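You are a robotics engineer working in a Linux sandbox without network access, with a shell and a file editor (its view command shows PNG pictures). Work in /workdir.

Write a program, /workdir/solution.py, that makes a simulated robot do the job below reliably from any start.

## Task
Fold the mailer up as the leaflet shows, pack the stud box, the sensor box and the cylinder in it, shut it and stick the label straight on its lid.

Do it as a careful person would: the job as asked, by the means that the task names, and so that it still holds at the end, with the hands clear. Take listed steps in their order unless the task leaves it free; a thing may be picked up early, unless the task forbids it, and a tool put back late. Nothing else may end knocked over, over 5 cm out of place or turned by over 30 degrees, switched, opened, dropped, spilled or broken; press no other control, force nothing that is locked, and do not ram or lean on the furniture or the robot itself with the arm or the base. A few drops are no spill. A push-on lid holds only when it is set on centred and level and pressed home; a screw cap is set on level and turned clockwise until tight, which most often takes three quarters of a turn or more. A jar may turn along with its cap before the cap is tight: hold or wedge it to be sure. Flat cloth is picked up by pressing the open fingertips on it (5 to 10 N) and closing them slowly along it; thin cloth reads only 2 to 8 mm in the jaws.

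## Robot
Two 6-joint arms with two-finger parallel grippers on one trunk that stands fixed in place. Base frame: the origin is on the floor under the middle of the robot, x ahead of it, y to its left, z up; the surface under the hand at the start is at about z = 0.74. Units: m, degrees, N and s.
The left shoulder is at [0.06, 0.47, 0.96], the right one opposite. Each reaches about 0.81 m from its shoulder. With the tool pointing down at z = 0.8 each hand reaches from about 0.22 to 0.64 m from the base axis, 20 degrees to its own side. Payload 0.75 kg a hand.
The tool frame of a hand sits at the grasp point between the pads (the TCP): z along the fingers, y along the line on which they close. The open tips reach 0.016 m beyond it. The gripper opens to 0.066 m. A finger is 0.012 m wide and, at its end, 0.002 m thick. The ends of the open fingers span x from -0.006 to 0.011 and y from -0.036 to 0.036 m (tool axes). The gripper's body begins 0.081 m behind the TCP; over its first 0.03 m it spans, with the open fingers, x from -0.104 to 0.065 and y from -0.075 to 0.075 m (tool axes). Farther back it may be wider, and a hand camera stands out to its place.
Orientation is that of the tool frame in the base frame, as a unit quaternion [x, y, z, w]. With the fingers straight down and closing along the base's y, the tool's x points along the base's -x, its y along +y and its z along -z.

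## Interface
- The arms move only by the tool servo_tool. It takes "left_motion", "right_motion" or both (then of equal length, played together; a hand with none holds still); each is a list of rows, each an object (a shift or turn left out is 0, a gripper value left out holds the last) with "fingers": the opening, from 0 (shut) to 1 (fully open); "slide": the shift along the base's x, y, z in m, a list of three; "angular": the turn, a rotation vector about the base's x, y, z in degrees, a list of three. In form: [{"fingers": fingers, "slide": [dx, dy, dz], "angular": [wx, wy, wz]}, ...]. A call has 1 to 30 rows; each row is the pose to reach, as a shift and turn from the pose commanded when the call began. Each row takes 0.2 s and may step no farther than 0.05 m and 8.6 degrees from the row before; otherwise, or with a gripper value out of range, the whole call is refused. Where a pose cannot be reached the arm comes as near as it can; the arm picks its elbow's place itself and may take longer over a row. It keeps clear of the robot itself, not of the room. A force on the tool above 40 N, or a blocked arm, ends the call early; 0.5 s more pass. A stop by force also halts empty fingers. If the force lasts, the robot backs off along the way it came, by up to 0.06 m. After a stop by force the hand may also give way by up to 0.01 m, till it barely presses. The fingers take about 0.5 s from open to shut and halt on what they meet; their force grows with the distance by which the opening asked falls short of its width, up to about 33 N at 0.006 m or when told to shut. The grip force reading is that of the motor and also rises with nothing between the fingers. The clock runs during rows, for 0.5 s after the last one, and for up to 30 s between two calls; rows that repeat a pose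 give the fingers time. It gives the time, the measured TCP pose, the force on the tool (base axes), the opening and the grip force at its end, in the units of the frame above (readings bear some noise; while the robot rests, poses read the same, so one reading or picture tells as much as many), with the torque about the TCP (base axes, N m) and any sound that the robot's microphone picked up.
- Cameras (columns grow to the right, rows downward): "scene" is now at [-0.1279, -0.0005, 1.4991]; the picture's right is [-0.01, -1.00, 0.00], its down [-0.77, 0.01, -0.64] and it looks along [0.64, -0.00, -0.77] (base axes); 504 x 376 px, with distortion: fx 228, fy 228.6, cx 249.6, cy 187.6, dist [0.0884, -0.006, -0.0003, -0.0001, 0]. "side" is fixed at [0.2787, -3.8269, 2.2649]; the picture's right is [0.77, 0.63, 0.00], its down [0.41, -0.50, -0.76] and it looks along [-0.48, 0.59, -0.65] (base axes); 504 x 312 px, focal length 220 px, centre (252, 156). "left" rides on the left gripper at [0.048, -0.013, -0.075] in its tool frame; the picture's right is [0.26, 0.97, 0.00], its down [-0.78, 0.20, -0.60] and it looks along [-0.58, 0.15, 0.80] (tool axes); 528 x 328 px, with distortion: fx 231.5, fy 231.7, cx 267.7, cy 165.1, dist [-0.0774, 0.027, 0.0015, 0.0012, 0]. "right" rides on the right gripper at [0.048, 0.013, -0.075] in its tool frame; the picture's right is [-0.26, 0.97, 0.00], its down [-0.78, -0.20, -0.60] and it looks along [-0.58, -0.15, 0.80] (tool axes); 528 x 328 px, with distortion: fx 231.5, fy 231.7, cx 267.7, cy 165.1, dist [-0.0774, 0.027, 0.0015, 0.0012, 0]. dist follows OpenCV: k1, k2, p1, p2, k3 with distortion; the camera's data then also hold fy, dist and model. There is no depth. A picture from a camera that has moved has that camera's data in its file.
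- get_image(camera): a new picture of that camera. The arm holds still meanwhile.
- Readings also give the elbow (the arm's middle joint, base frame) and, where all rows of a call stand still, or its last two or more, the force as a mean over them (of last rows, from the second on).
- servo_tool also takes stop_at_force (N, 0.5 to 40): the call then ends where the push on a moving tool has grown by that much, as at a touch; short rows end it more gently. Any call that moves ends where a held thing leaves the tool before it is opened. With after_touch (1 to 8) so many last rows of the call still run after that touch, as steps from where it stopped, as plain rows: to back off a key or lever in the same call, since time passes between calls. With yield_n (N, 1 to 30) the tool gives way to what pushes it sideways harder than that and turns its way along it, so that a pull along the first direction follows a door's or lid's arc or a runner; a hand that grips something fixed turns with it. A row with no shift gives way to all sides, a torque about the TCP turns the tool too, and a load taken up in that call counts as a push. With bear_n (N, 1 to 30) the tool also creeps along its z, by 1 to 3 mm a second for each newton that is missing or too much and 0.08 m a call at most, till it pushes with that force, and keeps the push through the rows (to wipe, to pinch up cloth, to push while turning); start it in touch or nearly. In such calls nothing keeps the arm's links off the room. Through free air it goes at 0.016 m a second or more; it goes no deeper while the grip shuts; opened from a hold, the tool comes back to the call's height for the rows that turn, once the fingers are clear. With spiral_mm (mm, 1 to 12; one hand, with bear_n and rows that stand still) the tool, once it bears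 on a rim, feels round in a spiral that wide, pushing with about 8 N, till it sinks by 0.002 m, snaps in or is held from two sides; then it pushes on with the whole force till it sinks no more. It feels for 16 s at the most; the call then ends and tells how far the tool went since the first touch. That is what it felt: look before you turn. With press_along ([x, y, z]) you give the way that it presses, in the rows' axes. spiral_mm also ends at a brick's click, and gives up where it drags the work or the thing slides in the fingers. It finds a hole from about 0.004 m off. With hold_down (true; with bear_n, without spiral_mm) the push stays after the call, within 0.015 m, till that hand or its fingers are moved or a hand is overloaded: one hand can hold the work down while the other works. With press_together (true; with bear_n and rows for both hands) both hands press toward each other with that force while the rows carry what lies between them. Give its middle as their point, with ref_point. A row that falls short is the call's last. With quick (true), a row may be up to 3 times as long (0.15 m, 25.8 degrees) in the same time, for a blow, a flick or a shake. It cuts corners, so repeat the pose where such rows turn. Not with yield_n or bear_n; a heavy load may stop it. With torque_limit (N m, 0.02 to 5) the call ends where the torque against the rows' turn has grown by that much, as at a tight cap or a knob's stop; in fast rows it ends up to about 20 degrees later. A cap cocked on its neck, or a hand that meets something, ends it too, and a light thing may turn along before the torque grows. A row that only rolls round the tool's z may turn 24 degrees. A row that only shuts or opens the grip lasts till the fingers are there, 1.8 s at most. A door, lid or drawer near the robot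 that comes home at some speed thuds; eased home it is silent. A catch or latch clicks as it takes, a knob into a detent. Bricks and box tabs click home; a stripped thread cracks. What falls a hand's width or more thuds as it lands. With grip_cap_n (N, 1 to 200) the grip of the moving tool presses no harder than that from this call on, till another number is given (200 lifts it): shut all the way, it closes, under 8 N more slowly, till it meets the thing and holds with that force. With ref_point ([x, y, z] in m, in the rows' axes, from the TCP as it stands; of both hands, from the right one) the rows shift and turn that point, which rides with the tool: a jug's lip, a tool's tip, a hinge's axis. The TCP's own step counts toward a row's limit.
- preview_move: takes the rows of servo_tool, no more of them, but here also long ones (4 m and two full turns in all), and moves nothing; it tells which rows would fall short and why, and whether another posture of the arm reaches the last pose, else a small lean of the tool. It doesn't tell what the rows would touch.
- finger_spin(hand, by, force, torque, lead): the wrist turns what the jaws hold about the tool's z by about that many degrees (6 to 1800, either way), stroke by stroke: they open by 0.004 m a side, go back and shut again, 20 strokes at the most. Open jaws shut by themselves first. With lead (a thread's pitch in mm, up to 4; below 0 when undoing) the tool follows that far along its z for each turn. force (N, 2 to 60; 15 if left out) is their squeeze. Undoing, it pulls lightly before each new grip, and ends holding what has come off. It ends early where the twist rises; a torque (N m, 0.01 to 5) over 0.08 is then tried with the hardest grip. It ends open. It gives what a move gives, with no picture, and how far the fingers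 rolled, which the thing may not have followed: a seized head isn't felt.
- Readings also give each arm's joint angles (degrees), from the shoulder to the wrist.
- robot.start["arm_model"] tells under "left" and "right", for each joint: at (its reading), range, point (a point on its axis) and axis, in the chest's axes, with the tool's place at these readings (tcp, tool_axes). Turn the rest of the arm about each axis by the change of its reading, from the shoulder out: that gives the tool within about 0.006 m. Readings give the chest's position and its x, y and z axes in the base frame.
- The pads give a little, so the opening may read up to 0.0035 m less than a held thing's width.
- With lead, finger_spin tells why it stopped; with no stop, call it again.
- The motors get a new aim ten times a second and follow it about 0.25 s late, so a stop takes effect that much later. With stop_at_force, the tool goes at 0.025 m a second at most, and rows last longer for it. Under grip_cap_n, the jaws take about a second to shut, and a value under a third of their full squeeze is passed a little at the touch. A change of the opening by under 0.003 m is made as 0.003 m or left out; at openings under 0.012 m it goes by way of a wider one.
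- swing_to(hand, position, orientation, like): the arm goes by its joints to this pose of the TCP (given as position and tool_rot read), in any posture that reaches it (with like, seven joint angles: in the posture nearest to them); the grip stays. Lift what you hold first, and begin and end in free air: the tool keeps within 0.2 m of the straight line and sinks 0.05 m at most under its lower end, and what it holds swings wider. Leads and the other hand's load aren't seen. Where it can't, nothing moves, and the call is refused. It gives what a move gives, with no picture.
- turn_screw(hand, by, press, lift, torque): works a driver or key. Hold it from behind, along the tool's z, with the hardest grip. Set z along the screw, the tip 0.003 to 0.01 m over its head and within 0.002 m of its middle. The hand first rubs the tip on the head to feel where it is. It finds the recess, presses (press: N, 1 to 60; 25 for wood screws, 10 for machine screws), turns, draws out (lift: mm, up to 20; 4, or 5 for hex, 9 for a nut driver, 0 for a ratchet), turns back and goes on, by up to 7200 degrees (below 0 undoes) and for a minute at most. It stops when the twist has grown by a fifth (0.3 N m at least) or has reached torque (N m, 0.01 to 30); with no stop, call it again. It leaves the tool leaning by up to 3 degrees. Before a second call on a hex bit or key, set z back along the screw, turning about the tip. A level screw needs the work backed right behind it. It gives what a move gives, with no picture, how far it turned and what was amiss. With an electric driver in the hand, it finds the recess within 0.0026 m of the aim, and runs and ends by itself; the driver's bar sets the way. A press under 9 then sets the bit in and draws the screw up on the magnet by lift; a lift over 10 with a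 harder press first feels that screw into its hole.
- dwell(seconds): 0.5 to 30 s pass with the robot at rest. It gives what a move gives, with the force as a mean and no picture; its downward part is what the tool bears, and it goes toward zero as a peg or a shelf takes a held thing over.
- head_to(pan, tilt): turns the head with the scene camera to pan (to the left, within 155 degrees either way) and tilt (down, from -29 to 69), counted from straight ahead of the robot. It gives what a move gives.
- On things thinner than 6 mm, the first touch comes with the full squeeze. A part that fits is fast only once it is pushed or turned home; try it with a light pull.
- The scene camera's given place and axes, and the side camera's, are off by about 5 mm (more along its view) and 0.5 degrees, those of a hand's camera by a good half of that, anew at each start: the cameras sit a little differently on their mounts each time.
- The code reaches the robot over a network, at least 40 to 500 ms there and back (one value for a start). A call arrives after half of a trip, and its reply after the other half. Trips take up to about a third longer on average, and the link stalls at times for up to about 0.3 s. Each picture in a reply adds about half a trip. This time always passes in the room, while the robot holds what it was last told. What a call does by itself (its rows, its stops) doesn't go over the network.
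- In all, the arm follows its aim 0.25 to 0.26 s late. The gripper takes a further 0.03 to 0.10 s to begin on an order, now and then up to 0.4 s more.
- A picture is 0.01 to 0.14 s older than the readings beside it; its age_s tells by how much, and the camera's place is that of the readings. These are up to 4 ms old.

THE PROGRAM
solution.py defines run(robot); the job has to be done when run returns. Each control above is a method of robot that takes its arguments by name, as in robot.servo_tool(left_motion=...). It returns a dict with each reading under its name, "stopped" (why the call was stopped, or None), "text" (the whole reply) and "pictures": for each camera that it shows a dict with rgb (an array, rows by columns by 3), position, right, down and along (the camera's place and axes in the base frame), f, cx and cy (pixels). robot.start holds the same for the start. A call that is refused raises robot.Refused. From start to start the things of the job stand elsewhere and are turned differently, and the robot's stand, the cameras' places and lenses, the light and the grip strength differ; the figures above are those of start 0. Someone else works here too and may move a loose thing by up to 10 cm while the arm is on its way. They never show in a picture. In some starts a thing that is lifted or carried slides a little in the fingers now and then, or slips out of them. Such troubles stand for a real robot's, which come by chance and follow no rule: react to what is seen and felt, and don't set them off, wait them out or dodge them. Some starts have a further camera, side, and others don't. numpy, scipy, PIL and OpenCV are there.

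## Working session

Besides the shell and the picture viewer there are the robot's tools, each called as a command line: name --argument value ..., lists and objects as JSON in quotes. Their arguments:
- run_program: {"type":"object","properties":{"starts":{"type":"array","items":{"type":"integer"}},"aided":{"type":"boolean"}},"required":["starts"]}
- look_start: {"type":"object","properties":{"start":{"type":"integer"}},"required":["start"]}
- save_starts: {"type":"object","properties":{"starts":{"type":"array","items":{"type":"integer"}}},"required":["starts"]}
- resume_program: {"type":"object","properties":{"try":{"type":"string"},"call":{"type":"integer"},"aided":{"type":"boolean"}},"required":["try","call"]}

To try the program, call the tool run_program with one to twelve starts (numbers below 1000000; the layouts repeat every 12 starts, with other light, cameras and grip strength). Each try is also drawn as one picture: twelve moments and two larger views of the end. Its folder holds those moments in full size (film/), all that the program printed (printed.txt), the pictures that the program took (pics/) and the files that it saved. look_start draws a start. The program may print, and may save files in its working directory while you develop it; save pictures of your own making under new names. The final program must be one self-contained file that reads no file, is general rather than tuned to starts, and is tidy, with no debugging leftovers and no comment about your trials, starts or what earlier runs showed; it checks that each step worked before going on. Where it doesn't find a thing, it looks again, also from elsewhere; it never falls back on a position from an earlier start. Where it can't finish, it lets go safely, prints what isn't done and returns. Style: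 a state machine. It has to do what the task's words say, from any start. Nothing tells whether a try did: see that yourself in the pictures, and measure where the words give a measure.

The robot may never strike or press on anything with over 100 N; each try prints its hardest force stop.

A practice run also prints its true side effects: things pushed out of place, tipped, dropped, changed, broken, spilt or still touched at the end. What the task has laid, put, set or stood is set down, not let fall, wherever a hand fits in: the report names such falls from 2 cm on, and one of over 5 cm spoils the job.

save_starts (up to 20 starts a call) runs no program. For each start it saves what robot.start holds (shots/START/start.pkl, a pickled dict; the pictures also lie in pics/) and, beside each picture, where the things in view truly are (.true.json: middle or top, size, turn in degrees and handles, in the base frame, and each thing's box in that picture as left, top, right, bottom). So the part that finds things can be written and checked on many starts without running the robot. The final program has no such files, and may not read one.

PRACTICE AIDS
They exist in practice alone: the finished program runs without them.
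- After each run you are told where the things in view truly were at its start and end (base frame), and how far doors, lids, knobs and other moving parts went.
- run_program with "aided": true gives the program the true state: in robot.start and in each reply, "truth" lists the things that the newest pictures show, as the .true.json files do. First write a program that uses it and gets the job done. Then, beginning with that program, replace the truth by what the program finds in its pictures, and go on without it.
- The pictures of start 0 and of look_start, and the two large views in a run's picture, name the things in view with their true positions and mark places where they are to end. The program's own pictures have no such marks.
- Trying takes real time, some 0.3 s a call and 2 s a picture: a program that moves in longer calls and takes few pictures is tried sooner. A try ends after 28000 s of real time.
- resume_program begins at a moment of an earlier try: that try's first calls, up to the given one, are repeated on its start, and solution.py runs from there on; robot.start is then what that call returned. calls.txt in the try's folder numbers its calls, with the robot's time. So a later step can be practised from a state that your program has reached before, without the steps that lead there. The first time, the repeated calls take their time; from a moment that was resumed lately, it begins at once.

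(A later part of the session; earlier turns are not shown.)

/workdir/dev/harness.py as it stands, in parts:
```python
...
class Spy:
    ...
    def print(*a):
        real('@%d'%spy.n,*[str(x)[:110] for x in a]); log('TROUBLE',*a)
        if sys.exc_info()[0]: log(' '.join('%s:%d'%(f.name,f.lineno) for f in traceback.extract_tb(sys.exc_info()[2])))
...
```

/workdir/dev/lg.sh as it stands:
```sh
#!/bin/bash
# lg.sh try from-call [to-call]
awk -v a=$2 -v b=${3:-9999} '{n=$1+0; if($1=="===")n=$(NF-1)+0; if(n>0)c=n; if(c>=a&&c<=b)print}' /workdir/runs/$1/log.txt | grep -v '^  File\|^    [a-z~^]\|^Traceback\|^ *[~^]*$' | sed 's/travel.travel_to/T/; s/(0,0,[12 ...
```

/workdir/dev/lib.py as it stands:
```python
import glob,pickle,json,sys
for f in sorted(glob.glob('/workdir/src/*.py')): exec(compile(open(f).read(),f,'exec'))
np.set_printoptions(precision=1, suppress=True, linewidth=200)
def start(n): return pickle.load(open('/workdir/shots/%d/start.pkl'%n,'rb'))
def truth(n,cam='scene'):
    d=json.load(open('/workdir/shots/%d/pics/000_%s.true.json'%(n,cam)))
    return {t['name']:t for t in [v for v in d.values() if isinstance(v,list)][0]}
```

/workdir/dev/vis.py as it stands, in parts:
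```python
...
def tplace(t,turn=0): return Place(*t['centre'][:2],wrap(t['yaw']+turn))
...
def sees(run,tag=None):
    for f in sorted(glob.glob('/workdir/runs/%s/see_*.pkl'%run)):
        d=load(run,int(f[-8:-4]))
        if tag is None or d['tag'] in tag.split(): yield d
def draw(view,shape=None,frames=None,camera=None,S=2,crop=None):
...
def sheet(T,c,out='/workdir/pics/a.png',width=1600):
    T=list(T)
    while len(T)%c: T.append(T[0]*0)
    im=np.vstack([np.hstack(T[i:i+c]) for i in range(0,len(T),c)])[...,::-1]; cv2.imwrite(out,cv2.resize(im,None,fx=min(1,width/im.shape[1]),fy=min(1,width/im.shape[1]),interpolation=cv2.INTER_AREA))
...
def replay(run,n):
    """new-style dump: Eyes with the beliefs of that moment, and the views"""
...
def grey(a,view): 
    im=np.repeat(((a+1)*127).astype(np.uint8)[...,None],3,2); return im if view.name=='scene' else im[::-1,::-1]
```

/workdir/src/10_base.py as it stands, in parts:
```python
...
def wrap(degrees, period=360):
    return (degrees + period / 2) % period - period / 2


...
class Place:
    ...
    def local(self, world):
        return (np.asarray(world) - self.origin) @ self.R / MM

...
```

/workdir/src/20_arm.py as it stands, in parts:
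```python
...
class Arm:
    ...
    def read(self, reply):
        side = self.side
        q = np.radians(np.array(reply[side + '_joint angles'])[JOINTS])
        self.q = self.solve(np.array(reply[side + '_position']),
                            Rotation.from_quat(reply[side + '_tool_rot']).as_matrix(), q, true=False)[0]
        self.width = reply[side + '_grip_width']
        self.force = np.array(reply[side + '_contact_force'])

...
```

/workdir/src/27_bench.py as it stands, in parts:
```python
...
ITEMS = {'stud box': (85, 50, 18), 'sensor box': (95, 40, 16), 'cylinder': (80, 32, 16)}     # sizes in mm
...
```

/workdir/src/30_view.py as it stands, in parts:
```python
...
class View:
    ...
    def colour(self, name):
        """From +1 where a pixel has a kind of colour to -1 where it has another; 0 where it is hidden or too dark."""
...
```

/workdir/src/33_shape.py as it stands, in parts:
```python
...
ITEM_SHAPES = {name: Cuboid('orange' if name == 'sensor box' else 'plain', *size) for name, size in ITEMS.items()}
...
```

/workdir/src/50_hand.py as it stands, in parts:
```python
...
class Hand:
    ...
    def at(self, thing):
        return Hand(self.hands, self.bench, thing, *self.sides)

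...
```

```bash
cd /workdir && grep "===" runs/093_start140/log.txt | tail -32 | head -16 | tr '\n' ';'; echo; dev/lg.sh 093_start140 460 590 | grep -v "stops so far\|settle\| T "
```

```text
=== survey call 0 t=0;=== make room call 29 t=44;=== square up call 40 t=76;=== square up call 56 t=99;=== square up call 72 t=119;=== back wall call 72 t=119;=== move up call 118 t=201;=== move up call 134 t=223;=== front wall call 134 t=223;=== right ears call 177 t=297;=== left side call 208 t=356;=== left lock call 273 t=475;=== right side call 336 t=569;=== right lock call 382 t=650;=== pack call 427 t=727;=== pack call 450 t=761;
460 step.pack m(2,0,1,a-1,t0)  | l(20,363,38)e(-2,1,0)f(-0,0,-4)w39
463 SEE (0.3580, 0.0834, 1.6)  ; m(2,0,1,a-1,t0)  | 
464 step.pack m(2,0,1,a-1,t0)  | l(3,51,97)e(-1,-1,2)f(-3,5,-0)w39
  held sensor box [ 1.2 -1.5]
466 step.pack m(2,0,1,a-1,t0)  | l(2,52,37)e(-1,-0,3)f(1,-2,2)w39
468 step.pack m(2,0,1,a-1,t0)  | l(2,52,16)e(-1,0,2)f(-3,6,5)w39
469 release_item.grip m(2,-1,1,a-1,t0)  | l(3,51,14)e(-0,-1,0)f(-3,6,3)w47
470 release_item.back_off m(2,-1,1,a-1,t0)  | l(2,35,96)e(-1,2,-1)f(0,1,-3)w47
  item 471 sensor box 1 (0.3609, 0.1372, 1.6) true(-2,-2,8,a-0.6,t0)
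=== pack call 471 t=789
   [472] every row is in reach
  item 474 cylinder 1 (0.4921, 0.4794, -8.3) true(6,-4,8,a-0.7,t0)
475 pack.take_item m(2,-1,1,a-1,t0)  | l(145,392,30)e(-1,-0,-0)f(2,-0,2)w47
476 pack.take_item m(2,-1,1,a-1,t0)  | l(144,391,7)e(-1,-1,0)f(-2,-0,2)w47
477 take_item.grip m(2,-1,1,a-1,t0)  | l(145,392,6)e(0,-0,-0)f(-2,-0,4)w32
478 step.pack m(2,-1,1,a-1,t0)  | l(146,392,35)e(1,-0,-3)f(-1,0,-4)w32
481 SEE (0.3581, 0.0831, 1.6)  ; m(2,-0,1,a-1,t0)  | 
   [482] stopped in row 5 (left hand): the held thing left the tool; the commanded pose is now the measured one
482 step.pack m(2,-0,1,a-1,t0)  | l(69,333,39)e(-0,0,0)f(0,-0,-1)w0 r(6,-238,157)e(-0,0,-0)f(1,0,-1)w66
TROUBLE pack: a move was cut short (stopped in row 5 (left hand): the held thing left the tool; the commanded pose is now the measured one)
step:2280 pack:2110 go:1113 play:1103 played:2423 play:317 send:355
483 let_go.relax m(2,-0,1,a-1,t0)  | r(6,-238,157)e(-0,-0,-0)f(1,1,-0)w66
484 let_go.grip m(2,-0,1,a-1,t0)  | r(6,-238,157)e(-0,-0,-0)f(1,1,1)w66
485 let_go.back_off m(2,-0,1,a-1,t0)  | r(5,-279,211)e(-0,-0,-3)f(1,-0,-2)w66
486 let_go.relax m(2,-0,1,a-1,t0)  | l(68,334,39)e(0,0,-0)f(3,-1,1)w0
487 let_go.grip m(2,-0,1,a-1,t0)  | l(68,335,39)e(-0,1,-0)f(2,-1,0)w25
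488 let_go.back_off m(2,-0,1,a-1,t0)  | l(67,343,106)e(-2,1,-3)f(-1,-0,-3)w25
493 SEE (0.3582, 0.0828, 1.5) fr:89 ba:89 li:-45 fl:-2 Lw:1 Rw:0 ; m(2,-0,1,a-0,t0)  | 
=== pack call 493 t=818
494 overview.travel_to m(2,-0,1,a-0,t0)  | l(25,177,238)e(-2,0,-2)f(-0,0,-4)w66
496 overview.travel_to m(2,-0,1,a-0,t0)  | l(31,317,239)e(1,0,-1)f(5,-3,2)w66
498 overview.travel_to m(2,-0,1,a-0,t0)  | l(32,436,240)e(-1,-1,-0)f(5,-0,1)w66
  item 499 cylinder 3 (0.4624, 0.4577, -18.6) true(7,-2,8,a0.6,t0)
   [500] every row is in reach
  item 502 cylinder 1 (0.4637, 0.4583, -17.4) true(6,-3,8,a-0.6,t0)
503 pack.take_item m(2,-0,1,a-0,t0)  | l(113,373,28)e(-2,0,-2)f(1,-1,2)w47
507 pack.take_item m(2,-0,1,a-0,t0)  | l(115,372,7)e(-0,-1,0)f(1,-0,2)w47
508 take_item.grip m(2,-0,1,a-0,t0)  | l(115,372,5)e(-0,-1,-1)f(1,-0,7)w32
509 step.pack m(2,-0,1,a-0,t0)  | l(114,372,36)e(-1,-0,-2)f(-1,1,-4)w32
512 SEE (0.3579, 0.0833, 1.5)  ; m(2,-1,1,a-0,t0)  | 
513 step.pack m(2,-1,1,a-0,t0)  | l(5,-58,93)e(1,-2,-2)f(-5,6,-0)w32
  held cylinder [-0.  -1.4]
515 step.pack m(2,-1,1,a-0,t0)  | l(2,-57,32)e(-2,-1,-1)f(0,-1,0)w32
519 step.pack m(2,-1,1,a-0,t0)  | l(5,-59,16)e(1,-3,3)f(-0,0,1)w32
520 release_item.grip m(2,-1,1,a-0,t0)  | l(5,-60,17)e(1,-4,3)f(-1,0,1)w38
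521 release_item.back_off m(2,-1,1,a-0,t0)  | l(7,-39,99)e(3,-2,3)f(3,-5,-1)w38
  item 522 cylinder 1 None
=== pack call 522 t=854
=== flap call 522 t=854
527 SEE (0.3584, 0.0830, 1.5) li:-45 ; m(1,-0,1,a-0,t0)  | 
530 flap.fold_flap m(1,-0,1,a-0,t0)  | l(165,52,173)e(2,-3,3)f(-5,2,2)w59
531 fold_flap.grip m(1,-0,1,a-0,t0) ba=89 li=-44 | l(166,52,172)e(3,-3,2)f(-6,2,1)w2
533 flap.fold_flap m(1,2,2,a-0,t0) fl=76 Lw=-3 li=-47 | l(117,51,178)e(2,-4,1)f(-2,1,-3)w2
534 fold_flap.grip m(1,1,1,a-0,t0) fl=67 | l(118,51,178)e(3,-4,1)f(1,0,-3)w30
535 fold_flap.back_off m(1,1,1,a-0,t0)  | l(113,151,187)e(3,-4,2)f(4,-2,-3)w30
541 SEE (0.3567, 0.0849, 1.2) li:-46 fl:70 ; m(2,-1,1,a-0,t0)  | 
=== wings call 541 t=899
544 wings.bend_wings m(2,-1,1,a-0,t0)  | l(98,104,116)e(-0,-4,1)f(-5,2,1)w60 r(99,-108,113)e(0,-0,-2)f(-4,-3,2)w60
545 bend_wings.grip m(0,-2,2,a-0,t0) Lw=24 Rw=18 | l(101,103,115)e(2,-5,0)f(-4,1,0)w2 r(99,-107,112)e(1,1,-3)f(-1,-2,2)w4
546 wings.bend_wings m(-3,-4,3,a1,t1) Lw=44 li=-49 Rw=45 | l(94,98,121)e(-0,-3,1)f(-4,2,-0)w2 r(93,-103,118)e(-1,-2,-2)f(1,2,1)w2
547 bend_wings.grip m(-3,-4,1,a1,t0) Lw=37 Rw=38 | l(94,98,121)e(0,-3,1)f(-2,2,0)w40 r(92,-104,117)e(-2,-3,-3)f(0,0,2)w40
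548 wings.bend_wings m(-3,-4,1,a1,t0)  | l(56,153,163)e(2,-5,2)f(5,-2,-2)w40 r(54,-157,154)e(-0,0,-6)f(3,4,-1)w40
553 SEE (0.3518, 0.0817, 2.0) li:-47 Lw:38 Rw:38 ; m(2,-1,1,a0,t0)  | 
556 wings.squeeze_wings m(2,-1,1,a0,t0)  | l(96,135,115)e(1,-5,3)f(-4,0,2)w32 r(94,-139,109)e(-1,1,-3)f(-3,-2,2)w32
557 squeeze_wings.sweep m(-0,-12,2,a2,t0) Lw=172 Rw=172 | l(105,53,109)e(5,5,2)f(-4,12,3)w6 r(103,-52,106)e(4,-4,-1)f(-9,-14,6)w8
559 squeeze_wings.grip m(-0,-13,1,a2,t0) Lw=131 li=-52 Rw=131 | l(100,44,109)e(0,-4,2)f(-3,2,1)w66 r(99,-48,104)e(-1,0,-3)f(-3,-2,2)w66
560 wings.squeeze_wings m(-0,-13,1,a2,t0) Lw=95 Rw=96 | l(82,181,128)e(-0,-4,2)f(5,-1,-3)w66 r(80,-186,121)e(-2,-1,-5)f(4,2,-3)w66
565 SEE (0.3508, 0.0687, 4.4) li:-50 !Lw:115/95 !Rw:106/96 ; m(1,-0,1,a-0,t0)  | 
=== shut call 565 t=952
569 shut.swing_lid m(1,-0,1,a-0,t0)  | l(132,58,137)e(0,-4,2)f(-6,3,2)w66
570 swing_lid.sweep m(1,-0,1,a-0,t0) fl=106 li=20 | l(16,56,156)e(1,-6,7)f(3,-2,1)w34
571 tuck_flap.sweep m(6,-0,1,a-2,t0) ba=91 li=59 | l(-31,55,104)e(6,-7,17)f(2,2,16)w35
   [572] stopped in row 5 (left hand): the held thing left the tool; the commanded pose is now the measured one
573 tuck_flap.sweep m(13,1,1,a-5,t0) fl=81 li=73 | l(-35,61,86)e(2,-1,-1)f(2,-3,3)w33 r(2,-224,150)e(-2,-1,-0)f(0,-0,-2)w66
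575 step.shut m(13,1,1,a-5,t0) fl=78 | r(-23,-25,95)e(-0,0,-1)f(-4,-5,-0)w0
576 shut.grip m(13,1,1,a-5,t0) fl=74 | l(-37,63,85)e(0,1,-2)f(1,-1,2)w49
577 step.shut !l:left base -9 m(12,1,1,a-5,t0) fl=67 | l(-70,156,127)e(0,2,-5)f(2,-2,-5)w49
578 step.shut m(12,1,1,a-5,t0) fl=52 li=86 | r(-27,-24,73)e(2,1,8)f(1,-3,10)w0
579 shut.press m(12,1,1,a-5,t0) fl=41 | r(-27,-24,72)e(2,1,6)f(1,0,19)w0
580 let_go.relax m(12,1,1,a-5,t0) fl=47 | r(-27,-24,73)e(-0,-0,1)f(1,0,-1)w0
581 shut.let_go m(12,1,1,a-5,t0) fl=52 li=56 | r(-27,-25,128)e(-0,-1,-3)f(1,0,-3)w0
586 SEE (0.3627, 0.0715, -0.2) li:50 fl:54 ; m(1,-1,1,a-1,t0) li=51 | 
TROUBLE shut: the lid does not stay shut
step:2280 shut:2161
587 let_go.relax m(1,-1,1,a-1,t0)  | l(7,236,149)e(1,2,0)f(4,-1,-1)w66
588 let_go.grip m(1,-1,1,a-1,t0)  | l(7,236,149)e(0,2,-0)f(3,-1,-1)w66
589 let_go.back_off m(1,-1,1,a-1,t0)  | l(4,277,206)e(-2,2,-1)f(-0,-0,-3)w66
590 let_go.relax m(1,-1,1,a-1,t0)  | r(8,-241,147)e(-0,-0,-0)f(3,2,0)w66
```

```bash
cd /workdir && for s in 133 134 135 136 137 138 139 140 142 143; do echo "## $s"; grep "swing_lid.sweep\|tuck_flap" runs/093_start$s/log.txt | cut -c1-130; done; grep "item\|held" runs/093_start139/log.txt | grep -v "^[0-9]" | tail -9
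```

```text
## 133
595 swing_lid.sweep m(1,-1,1,a0,t0) fl=107 li=19 | l(15,58,155)e(0,-4,7)f(4,-3,-0)w35
596 tuck_flap.sweep m(3,-1,1,a-1,t0) ba=91 fl=109 li=66 | l(-35,59,92)e(3,-3,5)f(2,-3,2)w32
## 134
577 swing_lid.sweep m(-1,-5,1,a-1,t0) ba=91 fl=111 li=20 | l(13,61,152)e(-2,-1,4)f(2,0,-0)w34
578 tuck_flap.sweep m(1,-8,1,a-2,t0) fl=109 li=69 | l(-38,59,88)e(-1,-3,1)f(1,1,5)w32
## 135
544 swing_lid.sweep m(-1,1,1,a0,t0) fl=113 li=20 | l(15,60,152)e(-0,-2,4)f(2,-1,1)w35
545 tuck_flap.sweep m(3,-1,1,a-2,t0) li=71 | l(-37,61,87)e(-0,-1,0)f(0,-2,3)w26
## 136
577 swing_lid.sweep m(-1,1,1,a1,t0) fl=122 li=20 | l(17,60,150)e(2,-2,2)f(3,0,1)w34
578 tuck_flap.sweep m(2,1,1,a-1,t0) fl=117 li=71 | l(-34,60,87)e(4,-2,-0)f(0,-1,6)w32
## 137
572 swing_lid.sweep m(0,2,1,a-1,t0) fl=113 li=21 | l(16,61,153)e(1,-2,4)f(3,-0,1)w34
573 tuck_flap.sweep m(3,2,1,a-2,t0) ba=91 fl=110 li=68 | l(-35,62,89)e(2,-0,3)f(2,-2,3)w32
## 138
646 swing_lid.sweep m(0,0,1,a0,t0) fl=112 li=20 | l(15,60,153)e(0,-2,4)f(2,-1,2)w34
648 tuck_flap.sweep m(6,1,1,a-3,t0) ba=91 fl=103 li=70 | l(-36,63,87)e(1,1,1)f(3,-1,4)w32 r(13,-238,151)e(-2,-1,1)f(0,1,0)w66
## 139
521 swing_lid.sweep m(0,2,1,a1,t0) fl=113 li=19 | l(16,60,155)e(1,-3,7)f(2,-2,1)w33
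522 tuck_flap.sweep m(5,1,1,a-1,t0) ba=91 fl=108 li=66 | l(-35,60,93)e(3,-2,6)f(2,-2,4)w33
## 140
570 swing_lid.sweep m(1,-0,1,a-0,t0) fl=106 li=20 | l(16,56,156)e(1,-6,7)f(3,-2,1)w34
571 tuck_flap.sweep m(6,-0,1,a-2,t0) ba=91 li=59 | l(-31,55,104)e(6,-7,17)f(2,2,16)w35
573 tuck_flap.sweep m(13,1,1,a-5,t0) fl=81 li=73 | l(-35,61,86)e(2,-1,-1)f(2,-3,3)w33 r(2,-224,150)e(-2,-1,-0)f(0,-0,-2)w66
606 swing_lid.sweep m(13,-2,1,a-6,t0) fl=73 li=57 | l(-18,62,121)e(-1,-0,-2)f(0,-0,2)w34
607 tuck_flap.sweep m(14,-2,1,a-7,t0) fl=70 li=74 | l(-36,62,86)e(1,-0,-1)f(2,-1,4)w34
640 swing_lid.sweep m(14,0,1,a-6,t0) fl=71 li=58 | l(-18,63,121)e(-2,1,-2)f(2,0,-1)w33
641 tuck_flap.sweep m(14,0,1,a-7,t0) li=75 | l(-37,61,85)e(0,-1,-1)f(2,-0,2)w33
674 swing_lid.sweep m(13,-0,1,a-7,t0) fl=70 li=58 Rt=87 | l(-18,62,121)e(-1,-0,-2)f(3,1,-2)w34
675 tuck_flap.sweep m(14,-1,1,a-7,t0) li=75 | l(-36,62,87)e(1,-0,-0)f(2,-1,2)w34
708 swing_lid.sweep  fl=69 li=60 | l(-18,61,120)e(-1,-1,-3)f(4,-0,-3)w34
709 tuck_flap.sweep  fl=67 li=74 | l(-37,63,86)e(0,1,-0)f(2,-1,1)w34
742 swing_lid.sweep  fl=70 li=59 | l(-18,62,121)e(-1,-0,-2)f(5,0,-2)w34
743 tuck_flap.sweep  li=75 | l(-36,62,85)e(1,0,-2)f(1,-0,2)w34
## 142
678 swing_lid.sweep m(-1,-7,1,a-4,t0) ba=91 fl=113 li=20 | l(14,60,149)e(-1,-2,1)f(3,1,0)w34
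679 tuck_flap.sweep m(0,-8,1,a-4,t0) fl=109 li=70 | l(-37,61,87)e(0,-1,1)f(2,0,3)w33
## 143
589 swing_lid.sweep m(1,-1,1,a-0,t0) ba=91 fl=111 li=19 | l(16,60,152)e(1,-2,4)f(2,-3,1)w35
590 tuck_flap.sweep m(7,-1,1,a-3,t0) fl=105 li=69 | l(-35,62,88)e(2,-0,1)f(3,-1,3)w32
  held stud box [0.3 0.5]
  item 433 stud box 1 (0.3618, 0.0731, 1.1) true(-2,0,9,a0.9,t0)
  item 436 sensor box 1 (0.4770, 0.4285, -75.9) true(-3,-5,8,a0.9,t0)
  held sensor box [0.4 2.5]
  item 453 sensor box 1 (0.3601, 0.1328, 1.2) true(-2,-0,8,a0.8,t0)
  item 456 cylinder 1 (0.5583, 0.3202, -24.4) true(-5,1,8,a0.4,t0)
  held cylinder [0.5 0.6]
  item 473 cylinder 1 (0.3649, 0.0226, 0.8) true(-2,-0,8,a1.2,t0)
  heldlabel 711 (0.0014, 0.0049, 1.3) (0.3624, 0.0640, -0.2) true(-2,3,63,a4.2,t25)
```

```bash
cd /workdir && cat > dev/v40.py <<'E'
exec(open('/workdir/dev/vis.py').read())
for run in sys.argv[1:]:
  print(run)
  for d in sees(run,'mailer'):
    T=d['truth']; m=tplace(T['mailer'],90)
    if 'right outer' in d['locked'] and d['n']-T['mailer'].get('n',0)<5:
        s=' '.join('%s(%.0f,%.0f,%.0f,a%.0f)'%(n[:3],*m.local(T[n]['centre']),wrap(T[n]['yaw']-m.angle,180)) for n in ITEMS if d['n']-T[n]['n']<5 and abs(m.local(T[n]['centre'])[1])<100)
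        if s.count('(')>1: print('  ',d['n'],s)
E
python3 dev/v40.py 093_start139 093_start137 093_start140 | cut -c1-100 | head -50; awk '/=== shut/{f=1} f' runs/093_start137/log.txt | grep heard
```

```text
093_start139
   463 stu(3,-10,12,a0) sen(2,51,11,a0)
   478 stu(1,-3,12,a1) sen(2,51,11,a0) cyl(3,-59,11,a0)
   492 stu(-1,-3,12,a1) sen(-0,51,11,a0) cyl(2,-59,11,a0)
   504 stu(-2,-3,12,a1) sen(-2,50,11,a0) cyl(1,-59,11,a0)
   516 stu(-2,-5,12,a2) sen(-5,48,11,a3) cyl(2,-60,11,a0)
   535 stu(-2,-4,12,a2) sen(-5,50,11,a2) cyl(1,-60,11,a-1)
093_start137
   517 stu(2,-6,12,a0) sen(2,54,11,a0)
   529 stu(1,0,12,a0) sen(3,54,11,a0) cyl(1,-56,11,a0)
   543 stu(0,0,12,a0) sen(1,54,11,a0) cyl(-0,-56,11,a0)
   555 stu(-1,-0,12,a0) sen(1,55,11,a0) cyl(-1,-56,11,a0)
   567 stu(-1,-0,12,a0) sen(-1,54,11,a1) cyl(-1,-56,11,a0)
   586 stu(-1,-0,12,a0) sen(0,54,11,a0) cyl(-1,-56,11,a-1)
   604 stu(-1,-0,12,a0) cyl(-1,-56,11,a-1)
   624 stu(-1,-0,12,a0) cyl(-2,-56,11,a-1)
093_start140
   481 stu(1,-9,12,a0) sen(-0,52,11,a0)
   493 stu(1,-9,12,a0) sen(-0,52,11,a0)
   512 stu(1,-9,12,a0) sen(-0,52,11,a0)
   527 stu(-0,-5,12,a0) sen(-0,52,11,a0) cyl(-0,-60,11,a0)
   541 stu(-2,-4,12,a0) sen(-2,53,11,a0) cyl(-2,-59,11,a0)
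   553 stu(-2,-5,12,a0) sen(-3,52,11,a0) cyl(-2,-60,11,a0)
   565 stu(-2,-6,12,a1) sen(-5,51,11,a2) cyl(-1,-60,11,a0)
   586 stu(-4,-5,12,a2) sen(-7,53,11,a2) cyl(-2,-61,11,a0)
   654 stu(-4,-5,12,a2) cyl(-2,-62,11,a1)
   665 stu(-4,-5,12,a2) cyl(-2,-62,11,a1)
   670 stu(-4,-5,12,a2) cyl(-2,-62,11,a1)
   688 stu(-4,-6,12,a2) cyl(-2,-63,11,a1)
```

```bash
cd /workdir && dev/lg.sh 093_start132 400 460 | grep -v "stops so far\|settle"
```

```text
401 SEE (0.3579, 0.1273, 0.8) Ro:50 Rt:33 Ri:1 ; m(1,0,1,a-1,t0)  | 
=== right lock call 401 t=681
402 T m(1,-1,1,a-1,t0)  | r(1,-196,126)e(-0,2,2)f(4,3,-1)w20
403 lock_side.raise_side_wall m(1,-1,1,a-1,t0)  | r(1,-192,68)e(0,1,4)f(0,-0,1)w20
404 raise_side_wall.sweep m(1,-1,1,a-1,t0) Ri=26 Ro=90 Rt=51 | r(2,-91,68)e(1,0,6)f(-2,-5,4)w28
405 roll_side_wall.sweep m(1,0,1,a-1,t0) Ri=40 Rt=99 | r(5,-85,38)e(5,1,9)f(-4,-11,5)w33
406 squeeze_side_wall.sweep m(1,0,1,a-1,t0) Ri=44 | r(5,-83,27)e(5,-0,10)f(-3,-9,6)w37
407 squeeze_side_wall.sweep m(3,2,1,a0,t0) Ri=109 Rt=71 | r(7,-95,26)e(7,-0,9)f(5,7,3)w8
408 wipe_side_wall.grip m(3,2,1,a0,t0)  | r(4,-94,26)e(4,1,9)f(4,4,-1)w30
409 lock_side.wipe_side_wall m(3,1,1,a0,t0)  | r(2,-98,27)e(2,-3,-1)f(1,-0,-2)w30
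413 wipe_side_wall.grip m(3,2,1,a0,t0)  | r(1,-95,30)e(1,1,3)f(-3,-6,4)w9
414 wipe_side_wall.grip m(3,2,1,a0,t0)  | r(1,-95,30)e(1,1,3)f(-3,-6,5)w9
   [415] heard: click, click
415 lock_side.wipe_side_wall m(3,2,1,a0,t0) Ri=100 Rt=80 | r(5,-94,15)e(5,1,7)f(-2,-8,15)w9
416 wipe_side_wall.relax m(4,2,2,a0,t0)  | r(5,-95,15)e(0,-0,-0)f(-4,-7,-2)w9
417 leave_side_wall.grip m(4,2,1,a0,t0)  | r(7,-92,18)e(2,2,3)f(-0,-0,-2)w30
418 lock_side.leave_side_wall m(4,2,1,a0,t0)  | r(-1,-92,85)e(-1,3,-0)f(-0,-1,-3)w30
419 lock_side.seat_side_wall m(4,2,1,a0,t0)  | r(0,-90,85)e(0,3,3)f(-4,-7,0)w20
422 lock_side.seat_side_wall m(4,2,1,a0,t0)  | r(-1,-92,69)e(-1,1,3)f(-1,-3,1)w20
423 seat_side_wall.press m(4,2,1,a0,t0) Ri=94 Rt=86 | r(-1,-92,66)e(-1,1,-0)f(4,6,15)w20
424 let_go.relax m(4,2,1,a0,t0)  | r(-2,-90,66)e(-1,2,0)f(2,4,11)w20
TROUBLE right lock: the right hand cannot reach [0.4 0.  0.8]
step:2280 right_lock:2085 lock_side:1902 seat_side_wall:1422 let_go:1171 shift:1127 trace:297
425 let_go.relax m(4,2,1,a0,t0)  | r(-3,-89,69)e(-1,1,3)f(-5,-8,-0)w20
426 let_go.grip m(4,2,1,a0,t0)  | r(-3,-88,71)e(-1,2,5)f(-4,-8,-1)w45
=== right side call 426 t=729
=== pack call 426 t=729
427 T m(3,2,1,a0,t0)  | l(-9,107,79)e(-9,12,-21)f(1,-2,-17)w34
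431 hold_box.hold_side_wall m(3,2,1,a0,t0)  | l(6,79,74)e(6,-16,38)f(2,3,-3)w34
   [432] stopped in row 2 (left hand): the force on the tool passed its limit at 40 N (the readings are from after the stop) (hand on the other arm); 
TROUBLE pack: a move was cut short (stopped in row 2 (left hand): the force on the tool passed its limit at 40 N (the readings are from after the stop
433 let_go.relax m(6,1,1,a0,t0) Li=86 Lt=94 | r(2,-86,83)e(0,0,1)f(-4,-7,0)w45
434 let_go.grip m(6,1,1,a0,t0)  | r(1,-86,80)e(0,0,-2)f(2,4,1)w66
=== pack call 434 t=738
435 T m(5,3,1,a0,t0)  | l(-7,99,85)e(-7,4,-15)f(-1,-5,-13)w34
438 hold_box.hold_side_wall m(5,3,1,a0,t0)  | l(9,91,56)e(9,-4,20)f(0,-1,2)w34
441 hold_side_wall.grip m(5,-1,2,a0,t0)  | l(1,95,36)e(0,0,1)f(-1,2,1)w8
   [442] left hand out of reach, approached as far as the arm can: row 2 (row 2: the arm would meet the other arm; short by 0.003 m and 0.0 degrees)
442 centre_box.put_box m(6,27,2,a2,t0) ba=89 | l(0,122,36)e(0,0,0)f(-3,4,1)w8 r(7,-37,88)e(2,2,6)f(0,0,1)w66
TROUBLE pack: a move was cut short (out of reach)
step:2280 pack:2090 centre_box:1821 put_box:1812 go:1113 play:1103 played:2423 play:317 send:355
443 let_go.relax m(6,26,2,a2,t0)  | r(8,-37,87)e(1,-0,-1)f(3,5,-1)w66
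444 let_go.grip m(6,26,2,a2,t0)  | r(9,-38,87)e(1,-1,-1)f(3,6,1)w66
=== pack call 444 t=750
   [445] every row is in reach
446 T m(5,67,1,a-5,t0) Lt=92 | l(-16,321,77)e(-1,-1,-5)f(1,0,3)w66
  item 447 stud box 1 (0.3399, 0.4012, -14.5) true(4,-1,9,a0.5,t0)
448 pack.take_item m(5,67,1,a-5,t0)  | l(-15,320,25)e(-0,-1,-5)f(1,-0,2)w66
450 pack.take_item m(5,67,1,a-5,t0)  | l(-15,322,7)e(-0,1,1)f(1,-1,3)w66
451 take_item.grip m(5,67,1,a-5,t0)  | l(-16,322,6)e(-1,1,-0)f(2,-0,8)w50
452 step.pack m(5,67,1,a-5,t0)  | l(-16,322,37)e(-1,1,-1)f(-1,0,-5)w50
455 SEE (0.3581, 0.1452, -4.6)  ; m(2,2,1,a-0,t0)  | 
   [456] left hand out of reach, approached as far as the arm can: row 13 (row 13: the arm would meet the other arm; short by 0.03 m and 0.0 degrees)
   [456] stopped in row 13 (right hand): the force on the tool passed its limit at 40 N (the readings are from after the stop) (hand on the other arm)
   [457] left hand out of reach, approached as far as the arm can: row 2 (row 2: the arm would meet the other arm; short by 0.011 m and 0.0 degrees)
   [457] stopped in row 3 (left hand): the arm was blocked (hand on the other arm); the commanded pose is now the measured one
457 step.pack m(2,2,1,a-0,t0)  | l(-3,82,84)e(-0,-0,0)f(5,-3,-3)w50 r(19,-104,97)e(0,0,-0)f(-5,-9,-1)w66
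TROUBLE pack: a move was cut short (stopped in row 3 (left hand): the arm was blocked (hand on the other arm); the commanded pose is now the measured 
step:2280 pack:2110 go:1113 play:1103 played:2423 play:317 send:355
458 let_go.relax m(2,2,1,a-0,t0)  | l(-3,82,83)e(-0,0,-0)f(4,-3,-3)w50
459 T m(2,2,1,a-0,t0)  | l(-40,254,38)e(-1,0,4)f(2,-1,1)w50
460 let_go.set_down m(2,2,1,a-0,t0)  | l(-40,254,19)e(-2,0,3)f(1,0,1)w50
```

```bash
cd /workdir && dev/lg.sh 093_start138 418 500 | grep -v "stops so far\|settle\|let_go\|overview\|every row"; dev/lg.sh 093_start138 700 730 | grep -v "stops so far\|let_go\|overview\|every row"
```

```text
419 SEE (0.3559, 0.1151, 1.5)  ; m(-0,-1,1,a-1,t0)  | 
420 right_lock.put_box m(1,3,1,a1,t0)  | l(-1,99,33)e(-1,4,-4)f(-1,6,9)w9
421 put_box.relax m(2,3,1,a1,t0)  | l(-1,99,33)e(0,-0,0)f(2,0,6)w9
422 put_box.grip m(2,3,1,a1,t0)  | l(-2,100,31)e(-1,1,-2)f(1,0,1)w30
423 put_box.back_off m(2,3,1,a1,t0)  | l(-19,99,110)e(-2,1,-1)f(1,0,-4)w30
424 T m(2,3,1,a1,t0)  | l(19,236,148)e(-1,1,-2)f(4,-2,-2)w66
425 T m(2,3,1,a1,t0)  | r(19,-234,152)e(-1,1,2)f(4,4,-2)w66
428 SEE (0.3560, 0.0821, 0.9) li:-45 ; m(1,1,1,a0,t0) Rbe=90 | 
=== pack call 428 t=926
430 T m(1,1,1,a0,t0) Rfe=90 | l(-69,360,79)e(-1,1,-3)f(4,-0,-1)w66
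  item 431 stud box 1 (0.2812, 0.4396, -68.7) true(-0,-0,9,a0.7,t0)
432 pack.take_item m(1,1,1,a0,t0)  | l(-71,359,28)e(-1,0,-2)f(1,-0,2)w66
   [436] stopped in row 4 (left hand): the force on the tool passed its limit at 59 N (the readings are from after the stop); the commanded pose is no
436 pack.take_item m(1,1,1,a0,t0)  | l(-68,359,18)e(0,0,0)f(-0,-2,5)w66 r(13,-237,154)e(-0,-0,-0)f(-0,-0,0)w66
TROUBLE pack: a move was cut short (stopped in row 4 (left hand): the force on the tool passed its limit at 59 N (the readings are from after the stop
step:2280 pack:2101 take_item:1920 go:1113 play:1103 played:2423 play:317 send:355
443 T m(1,1,1,a0,t0)  | l(23,237,154)e(-1,2,4)f(-3,-0,-1)w66
444 T m(1,1,1,a0,t0)  | r(17,-235,149)e(1,1,-1)f(-2,-1,1)w66
447 SEE (0.3557, 0.0817, 0.9) fr:88 ba:89 li:-44 fl:-3 Lw:1 Rw:1 ; m(1,2,1,a0,t0)  | 
=== pack call 447 t=956
449 T m(1,2,1,a0,t0)  | l(-69,361,85)e(-1,2,3)f(4,0,-2)w66
  item 450 stud box 1 None
TROUBLE pack: the stud box is not where it was
step:2280 pack:2101 take_item:1916
457 T m(1,2,1,a0,t0)  | l(23,237,152)e(-1,2,2)f(-4,1,1)w66
458 T m(1,2,1,a0,t0)  | r(15,-237,148)e(-1,-2,-2)f(1,0,2)w66
461 SEE (0.3555, 0.0820, 0.9) fr:91 ba:89 li:-44 fl:-3 Lw:1 Rw:0 ; m(1,1,1,a0,t0)  | 
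=== pack call 461 t=978
  item 467 sensor box 3 (0.5138, 0.4590, -5.0) true(-2,0,8,a0.0,t0)
  item 467 stud box 3 (0.2309, 0.4386, 54.4) true(-5,5,9,a66.6,t0)
  item 467 cylinder 3 (0.4037, 0.3998, -26.7) true(-2,-0,8,a-0.3,t0)
470 T m(1,1,1,a0,t0)  | l(-113,368,85)e(-2,0,3)f(1,-0,2)w66
  item 471 stud box 1 None
TROUBLE pack: the stud box is not where it was
step:2280 pack:2101 take_item:1916
479 T m(1,1,1,a0,t0)  | l(24,235,153)e(0,0,3)f(-4,1,0)w66
480 T m(1,1,1,a0,t0)  | r(18,-235,151)e(2,0,1)f(-1,-1,2)w66
483 SEE (0.3556, 0.0820, 1.0) fr:91 ba:89 li:-44 fl:-2 Lw:1 Rw:1 ; m(1,1,1,a0,t0)  | 
=== pack call 483 t=1026
  item 489 sensor box 3 (0.5135, 0.4592, -5.0) true(-2,0,8,a-0.0,t0)
  item 489 stud box 3 (0.2306, 0.4386, 54.3) true(-5,5,9,a66.7,t0)
  item 489 cylinder 3 (0.4032, 0.4001, -27.9) true(-1,-0,8,a0.9,t0)
492 T m(1,1,1,a0,t0)  | l(-113,368,85)e(-1,-0,3)f(-0,1,2)w66
  item 493 stud box 1 None
TROUBLE pack: the stud box is not where it was
step:2280 pack:2101 take_item:1916
700 T m(1,2,1,a-0,t0)  | r(-29,-60,143)e(-1,-3,-3)f(3,2,-3)w0
703 T m(1,2,1,a-0,t0)  | l(17,236,149)e(0,1,-1)f(-3,-0,1)w66
706 SEE (0.3529, 0.0895, -0.5) !Rw:77/98 ; m(1,1,1,a-0,t0)  | 
  heldlabel 708 (0.0073, -0.0032, -0.0) (0.3528, 0.0684, -0.8) true(5,-5,60,a0.8,t25)
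709 step.lay_label m(1,1,1,a-0,t0)  | r(-32,-49,113)e(2,1,3)f(-2,-3,2)w0
   [713] right hand out of reach, approached as far as the arm can: row 3 (row 3: the arm would meet the robot's body; short by 0.004 m and 0.0 degree
713 step.lay_label m(1,1,1,a-0,t0)  | l(21,235,149)e(3,1,-1)f(-2,-0,1)w66 r(-33,-50,103)e(0,0,0)f(-1,-3,3)w0
TROUBLE lay label: a move was cut short (out of reach)
step:2280 lay_label:2208 go:1113 play:1103 played:2423 play:317 send:355
=== lay label call 716 t=1553
717 T m(1,1,1,a-0,t0)  | r(-28,-57,136)e(0,0,-10)f(2,4,-4)w0
719 T m(1,1,1,a-0,t0)  | l(17,236,149)e(-1,0,-1)f(2,0,2)w66
722 SEE (0.3532, 0.0895, -0.6) !Rw:77/98 ; m(1,1,1,a-0,t0)  | 
  heldlabel 724 (0.0071, -0.0033, 0.1) (0.3527, 0.0695, -0.5) true(4,-4,61,a1.5,t25)
725 step.lay_label m(1,1,1,a-0,t0)  | r(-35,-48,114)e(-1,2,4)f(-2,-3,2)w0
   [727] right hand out of reach, approached as far as the arm can: row 3 (row 3: the arm would meet the robot's body; short by 0.004 m and 0.0 degree
727 step.lay_label m(1,1,1,a-0,t0)  | l(15,235,148)e(-2,0,-2)f(0,1,1)w66 r(-32,-51,101)e(0,-0,0)f(-2,-3,3)w0
TROUBLE lay label: a move was cut short (out of reach)
step:2280 lay_label:2208 go:1113 play:1103 played:2423 play:317 send:355
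=== lay label call 730 t=1572
<run_path>.Trouble: enough
```

```bash
cd /workdir && F="stops so far\|settle\|let_go\|overview\|every row\|^step\| T "; dev/lg.sh 093_start133 455 530 | grep -v "$F" | cut -c1-130; echo; dev/lg.sh 093_start141 425 555 | grep "item\|TROUBLE\|stopped" | grep -v "^[0-9]\|^step" | cut -c1-130;  echo; dev/lg.sh 093_start143 29 150 | grep "item\|TROUBLE\|stopped" | grep -v "^[0-9]\|^step" | cut -c1-130; echo; dev/lg.sh 093_start136 480 520 | grep "item\|TROUBLE\|stopped" | grep -v "^[0-9]\|^step" | cut -c1-130
```

```text
457 SEE (0.3558, 0.0823, 1.5)  ; m(2,0,1,a-0,t0)  | 
   [458] stopped in row 7 (left hand): the held thing left the tool; the commanded pose is now the measured one
458 step.pack m(2,0,1,a-0,t0)  | l(91,274,40)e(-0,0,0)f(0,0,-0)w7 r(12,-239,153)e(0,0,0)f(1,1,0)w66
TROUBLE pack: a move was cut short (stopped in row 7 (left hand): the held thing left the tool; the commanded pose is now the meas
469 SEE (0.3566, 0.0826, 1.3) fr:88 ba:89 li:-43 fl:-2 Lw:2 Rw:1 ; m(1,-0,1,a-0,t0)  | 
=== pack call 469 t=846
  item 475 sensor box 3 (0.5038, 0.3581, 3.0) true(-0,0,8,a-0.0,t0)
  item 475 cylinder 3 (0.2077, 0.3743, -56.7) true(1,1,8,a0.7,t0)
  item 478 sensor box 1 (0.5028, 0.3610, 3.1) true(0,-3,8,a-0.1,t0)
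479 pack.take_item m(1,-0,1,a-0,t0)  | l(151,277,28)e(-1,2,-2)f(2,-0,2)w55
483 pack.take_item m(1,-0,1,a-0,t0)  | l(151,276,5)e(-2,1,-1)f(2,-1,3)w55
484 take_item.grip m(1,-0,1,a-0,t0)  | l(149,277,3)e(-3,2,-4)f(-0,1,4)w39
485 step.pack m(1,-0,1,a-0,t0)  | l(150,276,36)e(-2,1,-2)f(-1,0,-4)w39
488 SEE (0.3557, 0.0824, 1.4)  ; m(2,-0,1,a-0,t0)  | 
489 step.pack m(2,-0,1,a-0,t0)  | l(0,52,93)e(-4,-0,-2)f(-4,4,-0)w39
  held sensor box [3.4 3. ]
491 step.pack m(2,-0,1,a-0,t0)  | l(-1,52,32)e(-2,0,-2)f(1,-2,0)w39
493 step.pack m(2,-0,1,a-0,t0)  | l(3,52,15)e(2,-1,2)f(0,-1,2)w39
494 release_item.grip m(1,-4,1,a1,t0)  | l(2,52,15)e(2,0,1)f(1,-1,1)w47
495 release_item.back_off m(1,-4,1,a1,t0)  | l(1,33,97)e(0,0,1)f(-0,-0,-4)w47
  item 496 sensor box 1 (0.3610, 0.1334, 2.1) true(-1,-2,8,a-0.1,t0)
=== pack call 496 t=886
  item 499 cylinder 1 (0.2074, 0.3753, -55.3) true(2,1,8,a-0.7,t0)
   [500] left hand out of reach, approached as far as the arm can: row 3 (row 3: the arm would meet the robot's body; short by 0.0
500 pack.take_item m(1,-4,1,a1,t0)  | l(-140,296,41)e(0,0,-0)f(0,-0,2)w47 r(16,-234,148)e(1,2,-2)f(-0,1,-0)w66
TROUBLE pack: a move was cut short (out of reach)
511 SEE (0.3570, 0.0784, 1.7) fr:88 ba:89 li:-43 fl:-2 Lw:2 Rw:1 ; m  | 
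=== pack call 511 t=906
  item 515 cylinder 1 (0.2071, 0.3747, -55.0) true(2,2,8,a-1.0,t0)
516 pack.take_item m  | l(-140,293,28)e(-5,3,-2)f(2,-1,2)w47
519 pack.take_item m  | l(-134,289,6)e(1,-2,-0)f(-1,3,2)w47
520 take_item.grip m  | l(-134,289,5)e(1,-2,-1)f(-1,1,2)w33
521 pack.set_aside !l:left base -7 m  | l(-137,291,34)e(-2,0,0)f(1,-1,-3)w32
522 set_aside.set_down m  | l(-40,314,16)e(1,1,-0)f(-3,-0,0)w32
523 set_aside.set_down m  | l(-40,313,8)e(1,-0,1)f(-2,2,5)w32
524 release_item.grip m  | l(-40,313,7)e(1,-0,-0)f(-2,-0,1)w47
525 release_item.back_off m  | l(-10,291,83)e(-1,-2,0)f(-0,1,-3)w47
  item 526 cylinder 1 (0.3007, 0.4032, -54.9) true(2,0,8,a-0.1,t0)
=== pack call 526 t=929
  item 529 cylinder 1 (0.3015, 0.4028, -54.8) true(2,-0,8,a-0.2,t0)
530 pack.take_item m  | l(-47,325,31)e(-1,-1,1)f(2,-1,3)w47

  item 432 sensor box 1 None
TROUBLE pack: the sensor box is not where it was
  item 449 sensor box 3 (0.2187, 0.3162, 46.6) true(5,-0,8,a-0.6,t0)
  item 449 cylinder 3 (0.5650, 0.3134, 50.8) true(0,4,8,a-3.8,t0)
  item 453 sensor box 1 (0.2194, 0.3182, 47.1) true(3,-1,8,a-1.1,t0)
  item 465 sensor box 1 (0.2994, 0.3981, 44.6) true(3,-2,8,a-0.6,t0)
  item 468 sensor box 1 (0.2996, 0.3987, 44.7) true(2,-3,8,a-0.7,t0)
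  item 486 sensor box 1 (0.3591, 0.1350, 1.1) true(-1,-1,8,a-1.1,t0)
  item 489 cylinder 1 (0.5614, 0.3199, 47.4) true(-2,-3,8,a-0.4,t0)
   [500] stopped in row 16 (left hand): the held thing left the tool; the commanded pose is now the measured one
TROUBLE pack: a move was cut short (stopped in row 16 (left hand): the held thing left the tool; the commanded pose is now the mea
  item 517 cylinder 3 None
  item 524 cylinder 3 (0.3472, 0.3231, 0.8) true(2,-19,16,a-1.8,t90)
  item 527 cylinder 1 None
TROUBLE pack: the cylinder is not where it was
  item 544 cylinder 3 None
  item 551 cylinder 3 (0.3448, 0.3226, -0.7) true(5,-18,16,a-0.3,t90)
  item 554 cylinder 1 None
TROUBLE pack: the cylinder is not where it was

  item 35 sensor box 3 (0.3719, 0.3568, -68.3) true(2,1,8,a0.3,t0)
  item 35 stud box 3 (0.2736, 0.3547, -67.8) true(2,3,9,a-0.2,t0)
  item 35 cylinder 3 (0.4807, 0.3032, -84.4) true(3,-2,8,a-3.6,t0)
  item 38 stud box 1 (0.2739, 0.3548, -68.1) true(2,3,9,a0.1,t0)
   [46] stopped in row 8 (left hand): the held thing left the tool; the commanded pose is now the measured one
TROUBLE make room: a move was cut short (stopped in row 8 (left hand): the held thing left the tool; the commanded pose is now the
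  item 54 stud box 1 None
  item 68 stud box 1 None
TROUBLE make room: the stud box is not where it was
  item 85 sensor box 3 (0.3716, 0.3565, -67.9) true(2,2,8,a-0.1,t0)
  item 85 stud box 3 (0.2970, 0.4761, -68.0) true(3,3,9,a-0.0,t0)
  item 85 cylinder 3 (0.4780, 0.3012, -85.9) true(1,1,8,a-2.1,t0)
  item 88 sensor box 1 (0.3711, 0.3569, -67.8) true(3,2,8,a-0.2,t0)
  item 99 sensor box 1 (0.4010, 0.4007, -90.1) true(3,3,8,a0.1,t0)
  item 102 cylinder 1 (0.4771, 0.3031, -87.4) true(3,2,8,a-0.6,t0)
  item 113 cylinder 1 None
TROUBLE make room: the cylinder is not where it was
  item 130 sensor box 3 (0.4027, 0.4011, -89.7) true(3,1,8,a-0.3,t0)
  item 130 stud box 3 (0.2976, 0.4763, -67.7) true(3,2,9,a-0.3,t0)
  item 130 cylinder 3 (0.4222, 0.2631, -75.2) true(2,0,8,a-0.8,t0)
  item 133 cylinder 1 (0.4218, 0.2639, -75.1) true(3,0,8,a-0.9,t0)
  item 146 cylinder 1 (0.5190, 0.3409, -74.5) true(4,1,8,a-1.5,t0)

  item 481 cylinder 1 (0.5452, 0.3811, -81.5) true(2,-2,8,a0.5,t0)
  item 492 cylinder 1 None
TROUBLE pack: the cylinder is not where it was
  item 509 cylinder 3 (0.4634, 0.3597, -59.0) true(1,-1,8,a0.0,t0)
  item 512 cylinder 1 (0.4625, 0.3605, -58.8) true(2,-1,8,a-0.2,t0)
```

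```bash
cd /workdir && for f in runs/0[7-9]*/log.txt; do grep -B4 -A1 "left the tool" $f | grep -B5 "^[0-9]* \(step.pack\|pack\.\|set_aside\|make_room\|step.make\).*r(" | grep -v "SEE\|settle\| item \|every" | cut -c1-110 | sed "s|^|$(echo $f | cut -d/ -f2) |" | tail -4; done 2>/dev/null | head -60
```

```text
092_start121 40 make_room.take_item m(0,0,1,a-0,t0)  | l(159,187,7)e(-1,-0,1)f(1,0,1)w55
092_start121 41 take_item.grip m(0,0,1,a-0,t0)  | l(158,187,7)e(-1,-0,0)f(1,0,5)w39
092_start121    [42] stopped in row 3 (left hand): the held thing left the tool; the commanded pose is now the measured one
092_start121 42 step.make_room m(0,0,1,a-0,t0)  | l(159,186,37)e(0,-0,-0)f(1,-0,-2)w27 r(-170,-449,235)e(-3,-1,-3)f(2,-0,0)
093_start133 453 take_item.grip m(2,-0,1,a-0,t0)  | l(232,233,4)e(1,2,-2)f(1,-1,6)w39
093_start133 454 step.pack m(2,-0,1,a-0,t0)  | l(233,233,37)e(2,2,-1)f(-1,-0,-3)w39
093_start133    [458] stopped in row 7 (left hand): the held thing left the tool; the commanded pose is now the measured on
093_start133 458 step.pack m(2,0,1,a-0,t0)  | l(91,274,40)e(-0,0,0)f(0,0,-0)w7 r(12,-239,153)e(0,0,0)f(1,1,0)w66
093_start140 477 take_item.grip m(2,-1,1,a-1,t0)  | l(145,392,6)e(0,-0,-0)f(-2,-0,4)w32
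093_start140 478 step.pack m(2,-1,1,a-1,t0)  | l(146,392,35)e(1,-0,-3)f(-1,0,-4)w32
093_start140    [482] stopped in row 5 (left hand): the held thing left the tool; the commanded pose is now the measured on
093_start140 482 step.pack m(2,-0,1,a-1,t0)  | l(69,333,39)e(-0,0,0)f(0,-0,-1)w0 r(6,-238,157)e(-0,0,-0)f(1,0,-1)w66
093_start141 495 take_item.grip m(-0,-1,1,a-1,t0)  | l(206,239,3)e(-4,1,-3)f(-5,2,3)w32
093_start141 496 step.pack m(-0,-1,1,a-1,t0)  | l(210,237,34)e(0,-1,-4)f(-1,-0,-4)w32
093_start141    [500] stopped in row 16 (left hand): the held thing left the tool; the commanded pose is now the measured o
093_start141 500 step.pack m(0,0,1,a-1,t0)  | l(-7,160,49)e(0,0,0)f(-2,1,-1)w0 r(16,-234,145)e(0,-0,-0)f(-0,0,0)w66
093_start143 44 take_item.grip m(0,0,1,a0,t0)  | l(-21,312,7)e(3,1,1)f(-2,0,5)w50
093_start143 45 make_room.set_aside m(0,0,1,a0,t0)  | l(-23,313,34)e(1,1,0)f(-2,0,-5)w50
093_start143    [46] stopped in row 8 (left hand): the held thing left the tool; the commanded pose is now the measured one
093_start143 46 set_aside.set_down m(0,0,1,a0,t0)  | l(4,436,17)e(0,0,0)f(1,2,3)w32 r(-59,-477,235)e(-0,0,0)f(1,-0,1)w66
```

```bash
cd /workdir && cat > dev/v41.py <<'E'
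exec(open('/workdir/dev/vis.py').read())
T=[]
for run,n,name in (('093_start138',467,'stud box'),('093_start141',517,'cylinder')):
    d,E,V=replay(run,n); sh=ITEM_SHAPES[name]; p=tplace(d['truth'][name])
    T+=[draw(v,sh,sh.at(p),S=1) for v in V[-3:]]
    if n==467: T+=[grey(v.colour('plain'),v) for v in V[-3:]]
sheet(T,3)
E
python3 dev/v41.py
```

```text
(no output)
```

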